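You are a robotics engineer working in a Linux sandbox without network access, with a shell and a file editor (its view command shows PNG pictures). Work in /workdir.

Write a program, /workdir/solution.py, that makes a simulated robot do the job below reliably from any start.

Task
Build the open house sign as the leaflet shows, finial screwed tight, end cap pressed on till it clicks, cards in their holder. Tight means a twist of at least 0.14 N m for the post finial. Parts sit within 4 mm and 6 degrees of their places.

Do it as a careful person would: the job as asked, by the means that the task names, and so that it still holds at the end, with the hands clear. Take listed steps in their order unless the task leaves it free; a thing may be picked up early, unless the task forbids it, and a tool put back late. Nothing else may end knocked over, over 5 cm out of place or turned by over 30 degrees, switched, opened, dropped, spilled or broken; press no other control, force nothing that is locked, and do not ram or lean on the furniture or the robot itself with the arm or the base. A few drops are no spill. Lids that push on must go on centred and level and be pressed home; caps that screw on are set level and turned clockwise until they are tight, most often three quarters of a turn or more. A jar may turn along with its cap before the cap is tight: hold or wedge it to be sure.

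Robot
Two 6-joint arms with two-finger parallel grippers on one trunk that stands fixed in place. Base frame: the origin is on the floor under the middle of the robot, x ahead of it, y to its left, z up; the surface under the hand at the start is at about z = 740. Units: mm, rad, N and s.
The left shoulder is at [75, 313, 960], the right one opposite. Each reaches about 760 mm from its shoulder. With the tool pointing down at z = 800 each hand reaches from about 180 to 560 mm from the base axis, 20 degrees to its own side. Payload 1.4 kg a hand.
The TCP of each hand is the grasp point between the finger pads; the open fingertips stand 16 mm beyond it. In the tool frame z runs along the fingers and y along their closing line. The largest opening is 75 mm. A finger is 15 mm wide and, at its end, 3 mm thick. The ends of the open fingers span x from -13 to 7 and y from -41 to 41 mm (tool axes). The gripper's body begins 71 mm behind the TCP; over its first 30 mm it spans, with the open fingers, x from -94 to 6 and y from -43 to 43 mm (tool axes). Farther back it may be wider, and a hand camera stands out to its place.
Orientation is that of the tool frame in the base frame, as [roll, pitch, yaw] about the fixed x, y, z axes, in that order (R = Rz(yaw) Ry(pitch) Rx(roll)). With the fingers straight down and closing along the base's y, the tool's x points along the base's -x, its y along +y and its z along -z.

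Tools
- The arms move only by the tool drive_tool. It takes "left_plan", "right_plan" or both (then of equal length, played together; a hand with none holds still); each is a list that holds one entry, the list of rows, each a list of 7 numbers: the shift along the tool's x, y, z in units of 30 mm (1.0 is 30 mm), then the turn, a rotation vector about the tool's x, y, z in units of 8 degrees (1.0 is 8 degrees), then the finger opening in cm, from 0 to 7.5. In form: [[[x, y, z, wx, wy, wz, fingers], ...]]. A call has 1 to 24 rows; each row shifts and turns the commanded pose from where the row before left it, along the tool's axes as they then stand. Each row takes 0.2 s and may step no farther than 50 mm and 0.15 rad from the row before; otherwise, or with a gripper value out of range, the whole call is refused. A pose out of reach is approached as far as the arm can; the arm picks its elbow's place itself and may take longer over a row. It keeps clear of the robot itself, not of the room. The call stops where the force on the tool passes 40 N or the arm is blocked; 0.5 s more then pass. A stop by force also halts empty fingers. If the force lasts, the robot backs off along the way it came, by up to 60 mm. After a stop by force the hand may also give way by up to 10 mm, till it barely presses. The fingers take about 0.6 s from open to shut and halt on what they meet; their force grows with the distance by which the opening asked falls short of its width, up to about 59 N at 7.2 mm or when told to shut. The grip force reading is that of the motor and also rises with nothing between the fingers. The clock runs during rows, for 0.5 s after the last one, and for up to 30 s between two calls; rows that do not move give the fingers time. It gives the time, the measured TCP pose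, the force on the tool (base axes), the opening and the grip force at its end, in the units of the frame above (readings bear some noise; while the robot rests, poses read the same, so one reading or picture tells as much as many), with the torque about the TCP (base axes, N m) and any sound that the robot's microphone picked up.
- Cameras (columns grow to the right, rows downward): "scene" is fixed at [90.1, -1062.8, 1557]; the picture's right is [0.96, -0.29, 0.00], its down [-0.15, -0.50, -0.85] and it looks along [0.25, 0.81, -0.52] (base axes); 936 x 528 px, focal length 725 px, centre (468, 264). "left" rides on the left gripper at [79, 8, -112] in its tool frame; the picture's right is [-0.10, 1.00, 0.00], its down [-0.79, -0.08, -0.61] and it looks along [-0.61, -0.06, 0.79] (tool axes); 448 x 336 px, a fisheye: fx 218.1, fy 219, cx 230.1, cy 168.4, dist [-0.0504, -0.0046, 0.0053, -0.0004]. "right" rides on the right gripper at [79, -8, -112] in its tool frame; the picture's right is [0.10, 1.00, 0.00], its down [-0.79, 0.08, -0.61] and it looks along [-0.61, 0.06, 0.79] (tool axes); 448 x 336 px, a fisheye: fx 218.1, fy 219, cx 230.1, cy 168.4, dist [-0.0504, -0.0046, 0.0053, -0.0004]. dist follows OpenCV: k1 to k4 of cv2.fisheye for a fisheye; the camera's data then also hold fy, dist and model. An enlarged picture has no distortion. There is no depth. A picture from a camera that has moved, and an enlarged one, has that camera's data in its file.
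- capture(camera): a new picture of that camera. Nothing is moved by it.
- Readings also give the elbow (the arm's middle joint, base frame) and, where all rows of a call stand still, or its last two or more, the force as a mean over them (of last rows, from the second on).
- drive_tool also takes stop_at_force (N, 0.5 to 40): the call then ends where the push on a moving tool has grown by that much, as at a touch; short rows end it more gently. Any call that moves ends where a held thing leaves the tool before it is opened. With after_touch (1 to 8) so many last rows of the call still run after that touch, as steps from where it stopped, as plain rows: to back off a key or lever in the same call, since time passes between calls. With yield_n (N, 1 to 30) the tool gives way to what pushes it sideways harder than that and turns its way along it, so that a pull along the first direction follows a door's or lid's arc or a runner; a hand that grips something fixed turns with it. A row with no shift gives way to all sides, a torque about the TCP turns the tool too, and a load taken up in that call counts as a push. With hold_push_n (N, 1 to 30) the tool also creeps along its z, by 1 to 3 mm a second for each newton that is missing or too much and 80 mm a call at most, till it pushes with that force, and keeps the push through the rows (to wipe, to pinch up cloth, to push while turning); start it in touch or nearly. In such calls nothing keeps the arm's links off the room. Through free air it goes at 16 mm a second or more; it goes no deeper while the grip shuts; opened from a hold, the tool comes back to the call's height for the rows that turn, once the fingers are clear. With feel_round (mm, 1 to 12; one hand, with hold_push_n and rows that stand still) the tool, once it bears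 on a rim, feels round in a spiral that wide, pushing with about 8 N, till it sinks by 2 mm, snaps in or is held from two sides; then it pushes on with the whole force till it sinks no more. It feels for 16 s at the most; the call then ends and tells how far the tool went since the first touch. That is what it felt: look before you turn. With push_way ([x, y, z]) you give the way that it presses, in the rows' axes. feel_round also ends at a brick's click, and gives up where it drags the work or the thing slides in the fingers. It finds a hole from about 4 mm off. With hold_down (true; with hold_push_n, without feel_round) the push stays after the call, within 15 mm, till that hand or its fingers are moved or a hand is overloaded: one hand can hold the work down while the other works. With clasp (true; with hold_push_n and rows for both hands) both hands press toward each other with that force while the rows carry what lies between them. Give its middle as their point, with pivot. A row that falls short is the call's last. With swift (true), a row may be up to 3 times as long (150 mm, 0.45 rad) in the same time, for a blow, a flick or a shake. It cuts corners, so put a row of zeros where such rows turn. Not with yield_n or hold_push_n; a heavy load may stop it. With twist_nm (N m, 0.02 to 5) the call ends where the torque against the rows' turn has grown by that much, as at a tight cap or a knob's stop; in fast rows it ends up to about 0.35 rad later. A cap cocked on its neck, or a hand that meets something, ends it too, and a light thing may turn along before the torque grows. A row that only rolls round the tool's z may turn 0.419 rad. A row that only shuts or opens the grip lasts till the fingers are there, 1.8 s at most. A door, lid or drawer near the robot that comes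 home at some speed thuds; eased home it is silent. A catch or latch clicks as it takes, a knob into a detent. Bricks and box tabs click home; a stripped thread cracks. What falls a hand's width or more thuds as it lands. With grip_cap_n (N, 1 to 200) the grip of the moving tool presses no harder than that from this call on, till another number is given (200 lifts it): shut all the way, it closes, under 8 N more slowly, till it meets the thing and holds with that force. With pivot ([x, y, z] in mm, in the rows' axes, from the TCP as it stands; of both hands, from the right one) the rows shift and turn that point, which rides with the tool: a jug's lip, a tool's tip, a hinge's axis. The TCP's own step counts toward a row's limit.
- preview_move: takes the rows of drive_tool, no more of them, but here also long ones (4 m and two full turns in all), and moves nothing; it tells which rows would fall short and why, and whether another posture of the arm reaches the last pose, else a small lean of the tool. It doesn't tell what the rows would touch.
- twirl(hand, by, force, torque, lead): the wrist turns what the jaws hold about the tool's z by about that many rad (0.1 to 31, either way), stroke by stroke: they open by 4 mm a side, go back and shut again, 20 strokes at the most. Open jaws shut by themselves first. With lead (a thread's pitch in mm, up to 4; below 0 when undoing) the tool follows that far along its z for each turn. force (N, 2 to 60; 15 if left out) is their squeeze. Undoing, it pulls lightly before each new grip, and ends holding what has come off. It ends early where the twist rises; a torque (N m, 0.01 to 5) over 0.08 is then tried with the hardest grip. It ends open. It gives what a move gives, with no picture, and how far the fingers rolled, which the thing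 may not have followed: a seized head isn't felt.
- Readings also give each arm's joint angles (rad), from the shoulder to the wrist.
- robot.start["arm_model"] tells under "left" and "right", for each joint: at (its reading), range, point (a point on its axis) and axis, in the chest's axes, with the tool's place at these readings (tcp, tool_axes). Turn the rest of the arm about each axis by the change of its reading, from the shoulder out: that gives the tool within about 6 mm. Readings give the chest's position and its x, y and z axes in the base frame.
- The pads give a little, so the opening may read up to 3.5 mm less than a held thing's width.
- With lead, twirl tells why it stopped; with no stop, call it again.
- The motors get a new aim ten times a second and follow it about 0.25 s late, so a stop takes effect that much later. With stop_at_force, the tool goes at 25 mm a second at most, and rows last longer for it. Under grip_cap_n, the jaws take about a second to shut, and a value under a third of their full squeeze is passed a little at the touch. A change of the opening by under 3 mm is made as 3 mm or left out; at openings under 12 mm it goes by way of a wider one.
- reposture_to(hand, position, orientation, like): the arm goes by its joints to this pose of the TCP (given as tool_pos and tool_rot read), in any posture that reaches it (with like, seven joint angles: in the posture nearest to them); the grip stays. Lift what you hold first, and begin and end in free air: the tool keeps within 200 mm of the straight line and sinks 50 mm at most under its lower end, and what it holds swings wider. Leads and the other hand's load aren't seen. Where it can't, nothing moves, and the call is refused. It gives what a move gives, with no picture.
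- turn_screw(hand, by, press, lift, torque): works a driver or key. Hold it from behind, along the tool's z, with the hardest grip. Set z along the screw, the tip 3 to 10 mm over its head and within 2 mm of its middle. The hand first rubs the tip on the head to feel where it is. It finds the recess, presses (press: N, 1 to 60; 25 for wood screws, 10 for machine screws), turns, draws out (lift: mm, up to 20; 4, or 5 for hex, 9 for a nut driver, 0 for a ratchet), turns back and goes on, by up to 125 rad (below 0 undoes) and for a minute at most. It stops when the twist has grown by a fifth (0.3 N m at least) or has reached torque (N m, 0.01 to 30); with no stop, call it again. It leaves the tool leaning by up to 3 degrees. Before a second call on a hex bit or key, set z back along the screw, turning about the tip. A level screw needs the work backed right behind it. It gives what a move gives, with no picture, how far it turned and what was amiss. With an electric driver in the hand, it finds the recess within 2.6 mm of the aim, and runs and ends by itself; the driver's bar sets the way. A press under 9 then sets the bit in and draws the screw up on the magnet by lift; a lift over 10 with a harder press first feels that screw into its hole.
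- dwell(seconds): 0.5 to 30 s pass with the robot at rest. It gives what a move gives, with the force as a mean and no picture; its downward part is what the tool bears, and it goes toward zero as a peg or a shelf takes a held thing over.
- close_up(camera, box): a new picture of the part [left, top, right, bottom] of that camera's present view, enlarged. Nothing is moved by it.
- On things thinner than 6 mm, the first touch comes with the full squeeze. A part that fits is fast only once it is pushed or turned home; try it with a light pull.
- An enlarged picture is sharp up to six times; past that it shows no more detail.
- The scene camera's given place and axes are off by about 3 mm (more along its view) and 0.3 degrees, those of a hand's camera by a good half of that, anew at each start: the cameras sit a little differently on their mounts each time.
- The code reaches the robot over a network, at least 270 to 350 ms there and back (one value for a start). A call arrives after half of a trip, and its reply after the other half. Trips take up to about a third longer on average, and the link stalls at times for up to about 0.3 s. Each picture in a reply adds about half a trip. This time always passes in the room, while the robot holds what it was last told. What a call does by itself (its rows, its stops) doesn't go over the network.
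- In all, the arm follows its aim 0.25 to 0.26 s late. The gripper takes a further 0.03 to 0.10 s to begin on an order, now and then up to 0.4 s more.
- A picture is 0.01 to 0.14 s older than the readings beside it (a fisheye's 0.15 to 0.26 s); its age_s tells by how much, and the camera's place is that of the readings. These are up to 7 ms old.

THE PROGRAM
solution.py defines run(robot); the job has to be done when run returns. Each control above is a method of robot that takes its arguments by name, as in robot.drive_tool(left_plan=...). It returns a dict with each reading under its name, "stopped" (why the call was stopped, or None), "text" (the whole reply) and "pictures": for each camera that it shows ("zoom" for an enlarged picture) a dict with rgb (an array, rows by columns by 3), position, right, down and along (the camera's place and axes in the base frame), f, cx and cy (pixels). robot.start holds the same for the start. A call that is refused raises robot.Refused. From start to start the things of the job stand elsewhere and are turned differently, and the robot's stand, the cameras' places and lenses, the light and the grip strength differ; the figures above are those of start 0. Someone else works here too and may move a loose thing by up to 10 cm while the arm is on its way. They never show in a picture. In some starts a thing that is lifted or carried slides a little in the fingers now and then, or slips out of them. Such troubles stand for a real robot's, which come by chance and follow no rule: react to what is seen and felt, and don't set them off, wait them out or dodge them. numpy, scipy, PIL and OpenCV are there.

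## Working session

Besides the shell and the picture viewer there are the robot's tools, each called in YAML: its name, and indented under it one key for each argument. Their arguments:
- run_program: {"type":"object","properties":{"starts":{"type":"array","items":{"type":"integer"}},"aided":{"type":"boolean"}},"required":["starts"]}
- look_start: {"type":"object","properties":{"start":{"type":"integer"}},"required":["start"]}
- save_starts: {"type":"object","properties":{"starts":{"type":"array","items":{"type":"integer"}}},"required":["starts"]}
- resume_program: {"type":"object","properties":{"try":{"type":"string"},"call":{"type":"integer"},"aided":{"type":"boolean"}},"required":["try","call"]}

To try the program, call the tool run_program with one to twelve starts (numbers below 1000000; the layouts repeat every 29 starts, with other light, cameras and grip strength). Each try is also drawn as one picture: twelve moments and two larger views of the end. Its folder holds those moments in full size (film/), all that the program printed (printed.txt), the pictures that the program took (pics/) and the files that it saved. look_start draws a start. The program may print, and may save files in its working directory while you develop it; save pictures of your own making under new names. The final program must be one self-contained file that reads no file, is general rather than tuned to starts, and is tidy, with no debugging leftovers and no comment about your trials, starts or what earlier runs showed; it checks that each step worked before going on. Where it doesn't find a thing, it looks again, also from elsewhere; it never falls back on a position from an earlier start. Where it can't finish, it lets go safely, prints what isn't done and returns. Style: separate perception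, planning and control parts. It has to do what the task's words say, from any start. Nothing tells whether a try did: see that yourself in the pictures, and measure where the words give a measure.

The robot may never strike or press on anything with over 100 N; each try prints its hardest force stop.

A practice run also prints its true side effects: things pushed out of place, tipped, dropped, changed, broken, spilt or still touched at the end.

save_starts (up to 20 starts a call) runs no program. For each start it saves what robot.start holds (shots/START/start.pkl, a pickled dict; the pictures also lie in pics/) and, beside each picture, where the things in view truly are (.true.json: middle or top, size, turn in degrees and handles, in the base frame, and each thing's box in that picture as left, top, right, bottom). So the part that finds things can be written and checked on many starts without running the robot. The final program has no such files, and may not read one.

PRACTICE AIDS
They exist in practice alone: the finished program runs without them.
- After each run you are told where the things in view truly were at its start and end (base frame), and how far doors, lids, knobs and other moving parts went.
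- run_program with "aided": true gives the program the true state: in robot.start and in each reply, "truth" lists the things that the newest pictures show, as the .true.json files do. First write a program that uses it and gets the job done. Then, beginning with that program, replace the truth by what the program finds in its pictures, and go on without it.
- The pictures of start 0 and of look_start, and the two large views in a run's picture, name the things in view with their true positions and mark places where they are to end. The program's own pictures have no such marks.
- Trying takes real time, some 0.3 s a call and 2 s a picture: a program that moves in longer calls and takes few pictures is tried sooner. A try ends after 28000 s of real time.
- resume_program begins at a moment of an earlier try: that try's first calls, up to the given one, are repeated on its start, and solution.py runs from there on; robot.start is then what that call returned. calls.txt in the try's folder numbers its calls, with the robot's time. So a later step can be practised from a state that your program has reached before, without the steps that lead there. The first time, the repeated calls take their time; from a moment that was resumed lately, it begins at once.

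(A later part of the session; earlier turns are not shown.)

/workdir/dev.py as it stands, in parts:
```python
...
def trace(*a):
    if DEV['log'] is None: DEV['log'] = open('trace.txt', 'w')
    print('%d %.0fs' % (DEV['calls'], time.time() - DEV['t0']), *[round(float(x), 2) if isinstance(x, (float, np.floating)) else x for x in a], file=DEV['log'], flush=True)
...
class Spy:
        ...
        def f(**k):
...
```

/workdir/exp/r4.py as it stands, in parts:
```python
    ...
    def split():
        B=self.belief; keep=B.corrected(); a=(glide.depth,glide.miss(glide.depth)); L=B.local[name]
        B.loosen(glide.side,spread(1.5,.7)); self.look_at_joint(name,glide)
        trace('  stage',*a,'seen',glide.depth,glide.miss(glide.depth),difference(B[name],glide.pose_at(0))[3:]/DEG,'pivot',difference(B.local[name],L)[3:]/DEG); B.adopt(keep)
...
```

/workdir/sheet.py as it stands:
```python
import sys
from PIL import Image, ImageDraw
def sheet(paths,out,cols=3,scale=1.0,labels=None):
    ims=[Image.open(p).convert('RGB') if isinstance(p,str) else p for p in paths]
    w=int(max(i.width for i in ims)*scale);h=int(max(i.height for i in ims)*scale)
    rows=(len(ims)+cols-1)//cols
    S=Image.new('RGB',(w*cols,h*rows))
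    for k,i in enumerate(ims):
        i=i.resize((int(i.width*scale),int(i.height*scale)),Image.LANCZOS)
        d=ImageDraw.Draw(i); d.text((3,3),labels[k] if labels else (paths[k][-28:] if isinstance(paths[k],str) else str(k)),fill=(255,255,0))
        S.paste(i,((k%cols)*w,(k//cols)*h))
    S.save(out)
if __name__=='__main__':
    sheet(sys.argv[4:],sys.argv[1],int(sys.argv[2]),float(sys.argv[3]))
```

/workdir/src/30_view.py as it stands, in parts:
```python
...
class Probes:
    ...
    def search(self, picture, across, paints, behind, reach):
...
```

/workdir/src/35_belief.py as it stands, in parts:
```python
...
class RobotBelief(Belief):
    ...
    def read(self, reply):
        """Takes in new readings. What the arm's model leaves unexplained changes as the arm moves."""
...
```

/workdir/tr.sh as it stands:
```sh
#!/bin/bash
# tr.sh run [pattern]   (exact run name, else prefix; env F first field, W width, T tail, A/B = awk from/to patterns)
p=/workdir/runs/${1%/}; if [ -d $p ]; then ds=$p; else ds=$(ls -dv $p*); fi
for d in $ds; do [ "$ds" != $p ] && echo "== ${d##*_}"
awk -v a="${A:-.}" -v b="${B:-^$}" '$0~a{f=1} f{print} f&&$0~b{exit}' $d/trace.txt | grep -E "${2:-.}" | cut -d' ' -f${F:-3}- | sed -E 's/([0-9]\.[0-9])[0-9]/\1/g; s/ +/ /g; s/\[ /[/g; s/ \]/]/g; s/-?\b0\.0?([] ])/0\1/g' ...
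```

```bash
cd /workdir && cat src/55_grasp.py | tail -c +29501; cat src/50_space.py; sed -n '/^def viewpoints/,$p' src/52_path.py
```

```text
# ======================================================================================
# Planning: free space
# ======================================================================================

AMPLE = 25.0  # clearances are not measured beyond this


def make_hand_skin():
    """Points on the hand, how each moves with the opening, and how far each is from the fingertips."""
    def from_tip(points):
        return norm(points - FINGERTIP * Z)

    skins = [(shape.skin(lambda p: min(3 + 0.17 * from_tip(p), 13 if p[2] > -72 else 40)), side)
             for side, shape in [*FINGERS.items(), (0, PALM), (0, CAMERA_BOOM)]]
    points = np.vstack([skin for skin, _ in skins])
    return points, np.vstack([np.tile(side * Y / 2, (len(skin), 1)) for skin, side in skins]), from_tip(points)


HAND_SKIN, HAND_SLIDE, HAND_LEVERS = make_hand_skin()
LIMB_SKINS = {link: shape.skin(lambda p: 55) for link, shape in LIMBS.items()}
LIMB_SKINS[1] = LIMB_SKINS[1][LIMB_SKINS[1][:, 2] > 150]
SLENDER_SKINS = {part.shape: part.shape.skin(lambda p: 16) for part in PARTS.values() if part.host}


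@functools.cache
def part_skin(name):
    return PARTS[name].shape.skin(lambda p: 12)


class Space:
    """Things to keep clear of, as (shape, pose). Clearances are given for whole stacks of poses."""

    def __init__(self, things):
        self.things = [(shape, inv(frame).astype(np.float32)) for shape, frame in things]
        self.slender = [(SLENDER_SKINS[shape], frame) for shape, frame in things if shape in SLENDER_SKINS]

    def clearance(self, frames, skin, margins=0.0):
        least, margins = np.full(len(frames), AMPLE), np.broadcast_to(margins, len(skin))
        middle = (skin.min(0) + skin.max(0)) / 2
        radius = (norm(skin - middle) + margins).max()
        frames, skin = frames.astype(np.float32), skin.astype(np.float32)
        for shape, back in self.things:
            local = back @ frames
            outside = np.abs(apply(local, [middle])[:, 0] - shape.middle) - (shape.high - shape.middle)
            near = np.flatnonzero((norm(np.maximum(outside, 0)) < radius + least) & (least > -AMPLE))
            if len(near):
                points = local[near, :3, :3] @ skin.T + local[near, :3, 3:]
                outside = np.maximum(points - shape.high[:, None], shape.low[:, None] - points).max(1)
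                which, point = np.nonzero(outside - margins < least[near, None])
                if len(which):
                    np.minimum.at(least, near[which], shape.distance(points[which, :, point]) - margins[point])
        return least

    def of_bulk(self, frames, shape, margin):
        """The clearance of a bulky body from those things that might pass between the points of its skin."""
        body, backs = Space([(shape, pose())]), inv(frames)
        return [body.clearance(backs @ frame, skin, margin) for skin, frame in self.slender]

    def of_hand(self, tools, gap, sway=0.04):
        """The clearance of a hand that may be turned by an angle about its fingertips."""
        return np.min([self.clearance(tools, HAND_SKIN + gap * HAND_SLIDE, sway * HAND_LEVERS),
                       *self.of_bulk(tools, PALM, 100 * sway), *self.of_bulk(tools, CAMERA_BOOM, 140 * sway)], 0)

    def of_limbs(self, frames):
        return np.min([*(self.clearance(frames[link], skin, 8.0) for link, skin in LIMB_SKINS.items()),
                       *self.of_bulk(frames[2], LIMBS[2], 8.0), *self.of_bulk(frames[3], LIMBS[3], 8.0)], 0)

    def of_arm(self, arm, q, gap, load=None):
        """The clearance of a whole arm, also from itself; a load is (part, pose in the tool's frame)."""
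        frames = arm.frames(q)
        found, outermost = [self.of_limbs(frames), self.of_hand(frames[-1], gap)], HAND_SKIN[HAND_SKIN[:, 0] > 60]
        if load:
            carried = apply(load[1], part_skin(load[0]))
            found, outermost = found + [self.clearance(frames[-1], carried)], np.vstack([outermost, carried])
        found += [Space([(LIMBS[k], pose())]).clearance(inv(frames[k]) @ frames[-1], outermost) for k in (1, 2)]
        return np.min(found, 0)


def viewpoints(belief, side, spots, hiding, keep_off, liking, reach=(170, 330)):
    """Joint angles, best first, from which a hand's camera sees spots.

    hiding may hide the spots, keep_off must not be touched, liking rates unit directions toward the camera.
    """
    arm, random, centre = belief.arms[side], np.random.default_rng(1), spots.mean(0)
    ways = unit(random.normal(size=(6000, 3)))
    distances = reach[0] + (reach[1] - reach[0]) * random.exponential(0.6, len(ways))
    eyes = centre + ways * distances[:, None]
    q, room = arm.solve(gazes(belief.local[f"{side} camera"], eyes, centre, random.uniform(-2.2, 2.2, len(ways))))
    q, ways, distances, eyes = (values[room > 0.08] for values in (q, ways, distances, eyes))
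    seen = np.mean([cast([(shape, shifted(frame, -spot)) for shape, frame in hiding], unit(eyes - spot))[0] > distances
                    for spot in spots], 0)
    merit = 4 * seen + liking(ways) - distances / 220 - norm((q - belief.q[side]) * JOINT_LEVERS) / 2500
    q = q[np.argsort(-merit)[:300]]
    return q[(Space(keep_off).of_arm(arm, q, WIDEST) >= AMPLE - 3) & (CLUTTER.of_arm(arm, q, WIDEST) > 0)]
```

```bash
cd /workdir && cat > exp/t70.py <<'E'
import re,glob,sys,collections,numpy as np
pre=sys.argv[1]
F=collections.defaultdict(list)
for d in sorted(glob.glob(f'runs/{pre}_start*')):
    L=open(d+'/trace.txt').read().split('\n'); out=[]; last=''; held=None
    for l in L:
        m=re.search(r'ar([+-][\d.]+)( pa([+-][\d.]+))?',l)
        if m: last='%+.0f'%(float(m[1])-1)+('/%+.1f'%float(m[3]) if m[3] else '')
        m=re.search(r'PLACED (\w+)',l)
        if m and m[1]!='post': out.append(m[1][:3]+last)
        m=re.search(r'MOVE (\w+) (\w+)',l)
        if m: held=m[1] if m[2] in('place','hand','set') else None; nm=m[1]
        if ' gap ' in l: held=nm
        if 'released' in l or 'TROUBLE' in l: held=None
        m=re.search(r'fit#(\d+) (\w+) n(\d+) f(\d+) w(\d+)',l)
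        if m and m[2]==held: F[held].append((int(m[4]),int(m[5]),int(m[3]),d[-2:].strip('t')+'#'+m[1]))
    print(d[-7:],' '.join(out[:16]))
for n,v in F.items():
    v.sort(); print(n,len(v),np.percentile([x[0] for x in v],[5,25,50]),[x for x in v if x[0]<32][:14])
E
python3 exp/t70.py 047
```

```text
start12 arm+0 peg+0 pan+0/-3.5 cap+0/-2.5 rid+0/-2.5 fin+0/-2.5 pan+2/-2.5 fin+2/-2.5 arm+0/-4.5 pan+0/-3.5 hol+0/-3.5 car+0/-3.5
start15 arm+0 peg+2 arm+0 pan+0/-2.5 cap+0/-2.5 rid+0/-1.5 fin+0/-1.5 hol+2/+1.5 pan+2/-2.5 car+2/-2.5 arm+0/-1.5 rid+0/-1.5
start16 arm-1 peg+1 peg+1/+5.2 peg+1/+5.2 peg+1/+5.2
start18 arm-0 peg+3 arm-1 pan+0/-4.0 cap+0/-4.0 rid-0/-2.6 fin-0/-4.0 hol+1/-1.7 car+1/-1.7
start19 arm+0 peg-0 pan-0/-4.3 cap+3/-5.3 arm+1/-5.3 pan+1/-2.0 rid+1/-1.2 fin-0/-0.2 hol+1/-1.2 car+1/-1.2
start24 arm-1 peg-1 pan+1/-1.5 arm+0/-2.5 cap+0/-1.5 rid+1/-1.5 fin+1/-1.5 hol+2/-2.5 car+2/-2.5
start26 arm+0 peg+0 pan+0/-2.5 cap+3/-9.5 arm+0/-10.5 pan+0/-5.5 arm+0/-5.5 pan+0/-6.5 arm+0/-5.5 pan+0/-6.5 arm+0/-5.5 pan+0/-6.5 arm+0/-6.5 pan+0/-6.5 arm+0/-6.5 pan+0/-6.5
start27 arm+0 peg-0 pan-0/-2.2 cap+1/-1.9 rid+1/-1.9 fin+1/-1.9 arm-0/-3.9 hol+1/-3.9 car+1/-3.9
start28 peg+0 pan+0/-1.5 cap+0/-1.5 arm+0/-1.5 arm+0/-1.5 rid+0/-1.5 fin+0/-1.5 hol+1/-1.5
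_start4 arm+0 peg+0 pan+0/-1.5 cap+0/-1.5
start45 arm-1 peg-1 pan+0/-2.4 cap+0/-4.5 pan+0/-2.5 rid+0/-3.5 fin+3/+4.6 arm-1/+5.5 pan-1/-2.5 hol+0/+0.6 car+0/-2.5
_start7 arm-1 peg-1 pan+1/-0.5 cap+0/-0.5 rid+0/-0.5
post 89 [48.8 58.  66. ] [(24, 4, 309, '26#52')]
arm 114 [54.65 64.   68.  ] []
peg 73 [36.2 45.  55. ] [(30, 22, 101, '28#307'), (31, 25, 82, '26#127')]
panel 252 [16.1 52.  57. ] [(6, 2, 253, '16#553'), (6, 2, 345, '16#515'), (6, 4, 254, '16#554'), (6, 4, 325, '16#224'), (8, 3, 226, '16#683'), (9, 3, 269, '16#582'), (9, 5, 318, '16#621'), (10, 2, 265, '16#660'), (10, 5, 224, '16#661'), (10, 6, 240, '16#622'), (11, 6, 216, '16#583'), (11, 6, 349, '16#514'), (15, 3, 283, '16#682'), (17, 7, 313, '16#225')]
cap 55 [51. 63. 69.] []
rider 106 [40.25 51.   58.  ] []
finial 58 [10. 53. 59.] [(7, 6, 380, '7#227'), (7, 6, 381, '7#225'), (10, 6, 373, '7#221'), (10, 7, 365, '7#223')]
holder 86 [52.25 63.   66.  ] []
cards 62 [55.05 65.25 75.5 ] [(26, 8, 220, '27#325')]
```

```bash
cd /workdir && for s in 27 12 19 45; do F=1 ./tr.sh 047_start$s ' stroke|height|thud' | cut -d' ' -f1,3- | sed -E "s/true po[^ ]* //; s/ ri.*//; s/height //; s/['\",]//g" | tr '\n' ';' | cut -c1-900; echo; done
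```

```text
590 stroke left 4.4 100.0 [-0.9 0 -0.1 9.];599 6.0 [0.1 0.4 -0.3] ar+1.6 pa-1.9;607 6.1 [0.3 0.4 -0.3] ar+1.6 pa-1.9;616 6.1 [0.4 -1.9 -0.3] ar+1.2 pa-3.9;622 6.1 [0.6 -1.7 -0.2] ar+1.4 pa-3.2;639 5.3 [0.6 -1.8 -0.2] ar+1.4 pa-3.2;656 4.5 [0.7 -1.8 -0.2] ar+1.4 pa-3.2;673 3.9 [3.8 -1.1 -0.1] ar+5.3 pa-3.2;677 TEXT drive_tool heard: thud;690 3.1 [3.8 -0.9 -0.2] ar+5.5 pa-4.1;707 2.2 [3.7 -1.2 -0.2] ar+5.5 pa-4.1;724 1.5 [3.7 -1.2 -0.2] ar+5.5 pa-4.1;743 0.8 [3.9 -1.3 -0.3] ar+5.5 pa-4.1;764 0.2 [4.2 -1.7 -0.2] ar+5.5 pa-4.1;

524 stroke left 4.2 110.0 [-0.8 0 -0.5 9.];532 6.0 [-0.0 -0.8 -0.2] ar+1.0 pa-2.5;540 6.0 [-0.1 -0.6 -0.3] ar+1.0 pa-2.5;547 6.0 [-0.2 -0.8 -0.3] ar+1.0 pa-2.5;553 6.1 [-0.1 -0.6 -0.2] ar+1.0 pa-2.5;570 5.1 [2.1 -3.1 -0.2] ar+3.0 pa-4.5;611 stroke left 4.3 100.0 [-0.9 0 -0.1 9.];619 5.2 [2.0 -0.5 -0.1] ar+3.0 pa-2.5;628 5.1 [2.1 -0.7 -0.2] ar+3.0 pa-2.5;637 5.1 [2.2 -0.5 -0.0] ar+3.0 pa-2.5;643 5.2 [2.5 -0.9 -0.1] ar+3.0 pa-2.5;660 4.4 [2.7 -1.1 -0.2] ar+4.0 pa-3.5;677 3.5 [2.9 -1.1 -0.2] ar+4.0 pa-2.5;694 2.8 [3.1 -2.4 -0.2] ar+4.0 pa-3.5;711 2.0 [3.3 -2.6 -0.2] ar+4.0 pa-3.5;728 1.2 [3.3 -2.5 -0.2] ar+4.0 pa-3.5;748 0.6 [3.5 -2.6 -0.1] ar+4.0 pa-3.5;768 0.2 [3.6 -2.6 -0.1] ar+4.0 pa-3.5;

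737 stroke left 4.3 100.0 [-0.9 0 -0.1 9.];746 6.2 [0.4 1.0 -0.1] ar+0.7 pa-0.2;754 6.3 [0.3 1.2 -0.2] ar+0.7 pa-0.2;763 6.3 [0.3 1.0 -0.2] ar+1.5 pa-1.0;769 6.3 [0.5 1.1 -0.2] ar+0.7 pa-0.2;786 5.4 [0.6 1.1 -0.1] ar+0.9 pa-0.2;803 4.5 [0.7 1.0 -0.0] ar+1.1 pa-0.2;820 3.7 [0.8 0.8 -0.1] ar+1.1 pa-0.4;837 3.0 [0.9 0.5 -0.1] ar+1.1 pa-0.4;854 2.3 [0.9 0.4 -0.1] ar+1.1 pa-1.2;871 1.5 [0.8 0.4 -0.1] ar+1.1 pa-1.2;890 0.8 [0.7 0.4 -0.1] ar+1.1 pa-1.4;910 0.3 [0.8 0.5 -0.2] ar+1.9 pa-2.2;

832 stroke left 4.3 100.0 [-0.9 0 -0.3 9.];842 6.0 [4.0 6.1 0.2] ar+4.1 pa+4.6;851 6.2 [3.2 7.0 0.0] ar+4.1 pa+4.6;859 5.9 [3.5 6.4 0.1] ar+4.1 pa+4.6;865 6.2 [3.4 6.7 -0.1] ar+4.1 pa+4.6;882 5.4 [3.2 6.6 -0.1] ar+4.1 pa+4.6;899 4.6 [3.3 6.7 -0.2] ar+4.2 pa+4.5;916 3.8 [3.4 6.5 -0.2] ar+4.2 pa+4.5;933 3.0 [3.3 6.3 -0.2] ar+4.2 pa+4.5;950 2.3 [3.5 6.2 -0.2] ar+4.2 pa+4.6;967 1.6 [3.5 5.9 -0.3] ar+4.2 pa+3.6;985 0.9 [3.5 5.9 -0.3] ar+4.2 pa+3.6;1005 0.5 [3.5 5.7 -0.3] ar+4.2 pa+3.6;1026 0.2 [3.3 5.8 -0.3] ar+4.1 pa+3.6;
```

```bash
cd /workdir && F=1 W=120 H=60 A='MOVE rider' ./tr.sh 047_start4 'MOVE|TROUBLE|FIND|UNSURE|fit.*rider.* f[4-9][0-9] w[3-9]' | cut -d' ' -f1,3- | head -42
```

```text
483 MOVE rider take left 6.3 
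486 TROUBLE the rider isn't where it should lie
503 FIND rack 0 0.6 off 2mm 0deg
509 fit#188 rider n83 f63 w32 moved 0.0mm 0.0deg
512 FIND rider 0 0.5 off 7mm 7deg
517 fit#194 rider n148 f54 w32 moved 0.0mm 0.0deg
524 fit#200 rider n138 f50 w31 moved 0.0mm 0.0deg
524 FIND rider 14 0.5 off 5mm 20deg
537 FIND finial 0 0.1 off 659mm 28deg
537 UNSURE 0 ['rider', 'finial']
554 fit#219 rider n164 f61 w9 moved 0.0mm 0.0deg
559 FIND rider 0 0.2 off 7mm 5deg
571 FIND rider 14 0.2 off 7mm 5deg
572 UNSURE 1 ['rider']
593 FIND rider 0 0.3 off 8mm 3deg
603 FIND rider 14 0.4 off 1mm 180deg
603 UNSURE 2 []
603 MOVE rider shove None inf 2.0 
603 TROUBLE no way is found to bring the rider to its place
621 fit#257 rider n231 f64 w32 moved 0.3mm 0.6deg
622 fit#258 rider n101 f58 w39 moved 0.0mm 0.0deg
623 fit#259 rider n93 f55 w40 moved 0.0mm 0.0deg
625 FIND rider 0 0.5 off 496mm 27deg
638 FIND finial 0 0.1 off 659mm 28deg
638 UNSURE 0 ['finial']
638 MOVE rider take right 3.1 
641 TROUBLE the rider isn't where it should lie
655 fit#281 rider n161 f58 w33 moved 0.2mm 0.4deg
663 FIND rider 0 0.5 off 496mm 27deg
673 FIND rider 14 0.5 off 496mm 27deg
686 FIND finial 0 0.1 off 661mm 26deg
686 UNSURE 0 ['rider', 'finial']
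706 FIND rider 0 0.3 off 7mm 2deg
718 FIND rider 14 0.3 off 7mm 2deg
719 UNSURE 1 ['rider']
740 FIND rider 0 0.3 off 7mm 4deg
748 FIND rider 14 0.3 off 7mm 4deg
748 UNSURE 2 ['rider']
754 fit#350 rider n166 f58 w30 moved 0.3mm 0.4deg
757 fit#353 rider n101 f59 w40 moved 0.0mm 0.0deg
758 FIND rider 0 0.6 off 497mm 27deg
758 UNSURE 3 []
```

```bash
cd /workdir && d=runs/047_start4; python3 sheet.py v/a.png 2 0.7 $d/f188.jpg $d/f194.jpg $d/f258.jpg $d/f257.jpg
```

```text
(no output)
```

View /workdir/v/a.png

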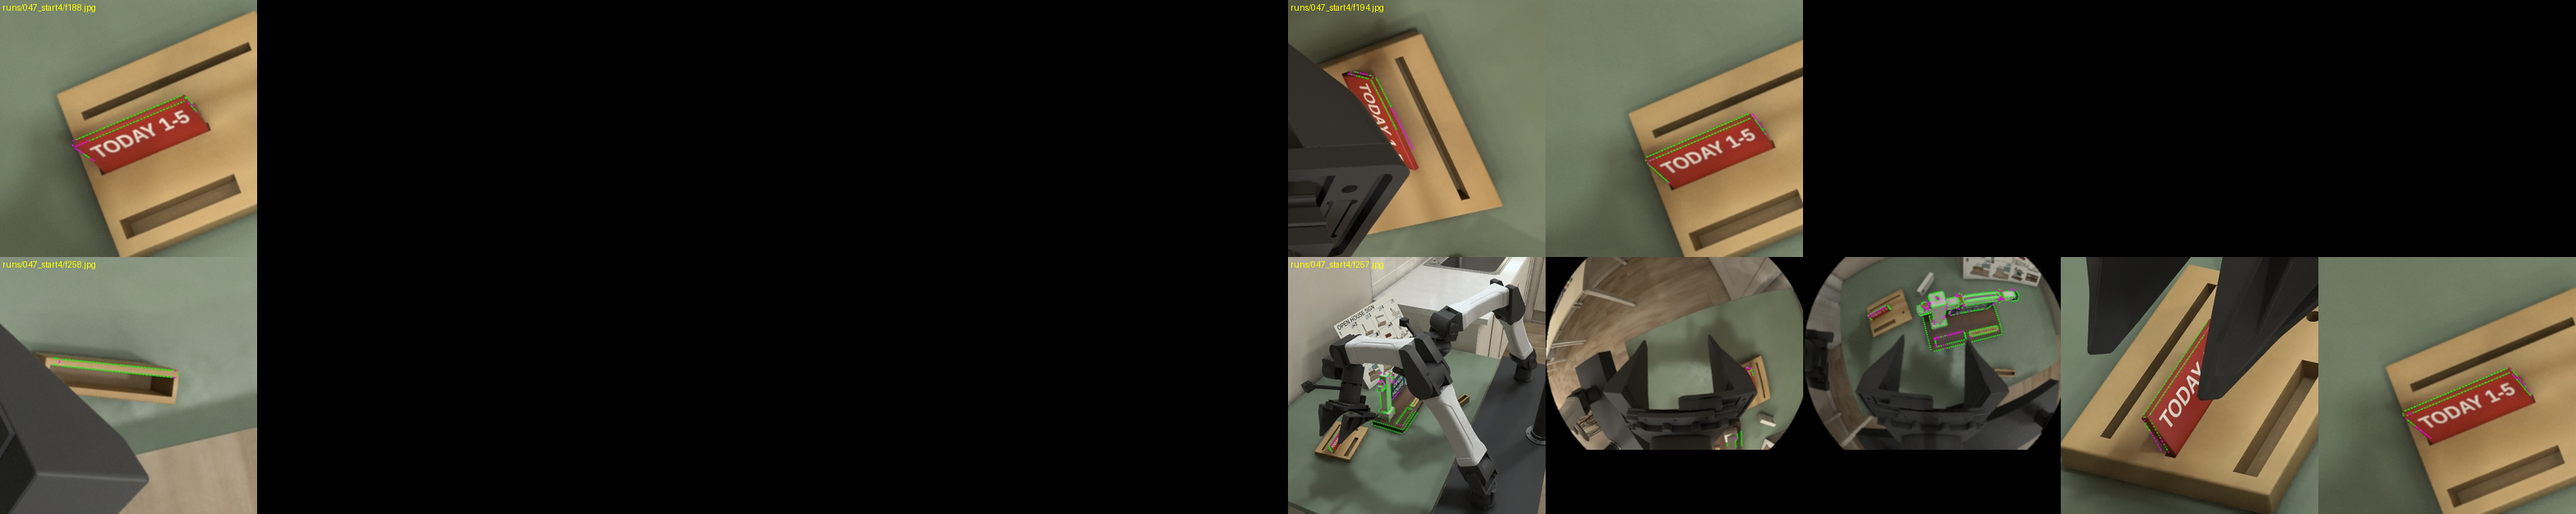

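```bash
cd /workdir && grep -n "GREEN\b.*=" src/00_head.py src/10_shape.py | head -3; sed -n '/^def spread/,/^def in_own/p;/^def turned/,/^$/p;/^def alike/,/^$/p' src/00_head.py; cat ed.py; for d in runs/*; do [ -d $d/pics ] && echo -n "$d:$(ls $d/pics | wc -l) "; done; echo; cat exp/cp.py
```

```text
src/10_shape.py:5:GREEN, WHITE, BROWN, TAN, BRASS, TEAL, RED, BLACK, LABEL, ANY = range(10)
def turned(frame, vector, about=None):
    """The frame turned by a rotation vector about a point (its own origin by default)."""
    about = frame[:3, 3] if about is None else np.asarray(about, float)
    return pose(about, rot(vector)) @ pose(-about) @ frame

def alike(one, other, mm, degrees):
    twist = difference(one, other)
    return norm(twist[:3]) < mm and norm(twist[3:]) < degrees * DEG

def spread(mm, degrees):
    """A covariance of twists from standard deviations (one for all axes, or one for each)."""
    return np.diag(np.r_[np.ones(3) * mm, np.full(3, DEG) * degrees] ** 2)


def in_own_axes(frame, covariance):
def sub(f,a,b,n=1):
    p=f if '/' in f or f=='dev.py' else '/workdir/src/'+f
    s=open(p).read(); assert a in s,(f,a); open(p,'w').write(s.replace(a,b) if n==0 else s.replace(a,b,n))
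def cut(f,a,b,new):
    p=f if '/' in f or f=='dev.py' else '/workdir/src/'+f
    s=open(p).read(); i=s.index(a); j=s.index(b,i+1) if b else len(s); open(p,'w').write(s[:i]+new+s[j:])
runs/002_start0:4 
import sys,pickle,glob,re,os; sys.path.insert(0,'/workdir')
import solution as S
from solution import *
class R0:
    class Refused(Exception): pass
def load(run,call):
    return restore(Worker,R0(),f'/workdir/runs/{run}/cp_{call}.pkl')
import json
from PIL import Image
def pic(run,call):
    calls=[int(l.split()[0]) for l in open(f'/workdir/runs/{run}/calls.txt') if 'capture' in l or 'close_up' in l]
    fs=sorted(glob.glob(f'/workdir/runs/{run}/pics/*.png'),key=lambda f:int(os.path.basename(f).split('_')[0]))
    f=fs[len(fs)-len(calls)+calls.index(call)]
    return {**json.load(open(f[:-3]+'json')),'rgb':np.array(Image.open(f).convert('RGB'))}
def show(B,views,names,out='/workdir/v/a.png',sc=.6):
    cv2.imwrite(out,cv2.resize(np.hstack([overlay(B,v,names) for v in views])[...,::-1],None,fx=sc,fy=sc,interpolation=cv2.INTER_AREA))
def views_at(w,run,call,cams):
    return [w.eyes.view_of(c,Picture(pic(run,call+k),np.median(w.eyes.tones[c],0))) for k,c in enumerate(cams)]
def last_views(w,run,call):
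    kinds={int(l.split()[0]):l.split()[3] for l in open(f'/workdir/runs/{run}/calls.txt') if l.split()[0].isdigit()}
    out=[]
    while kinds[call] in('capture','close_up'):
        d=pic(run,call); c=min(('scene',*SIDES),key=lambda c:norm(w.belief[c+' camera'][:3,3]-d['position']))
        out.insert(0,w.eyes.view_of(c,Picture(d,np.median(w.eyes.tones[c],0)))); call-=1
    return out
def pose_arms(w,run,calls):
    """sets the joints from whole pictures: calls={side:call}"""
    st=S.DEV['start']
    for side,c in calls.items():
        arm=Kinematics(side,st); mount=inv(arm.tool(arm.angles(st[f'{side}_joint angles'])))@camera_pose(st['pictures'][side])
        w.belief.q[side]=arm.solve(camera_pose(pic(run,c))@inv(mount))[0]; w.belief.gap[side]=75; w.belief.put(side,pose(),spread(1.5,.4),side+' arm')
    w.belief.follow_joints()
```

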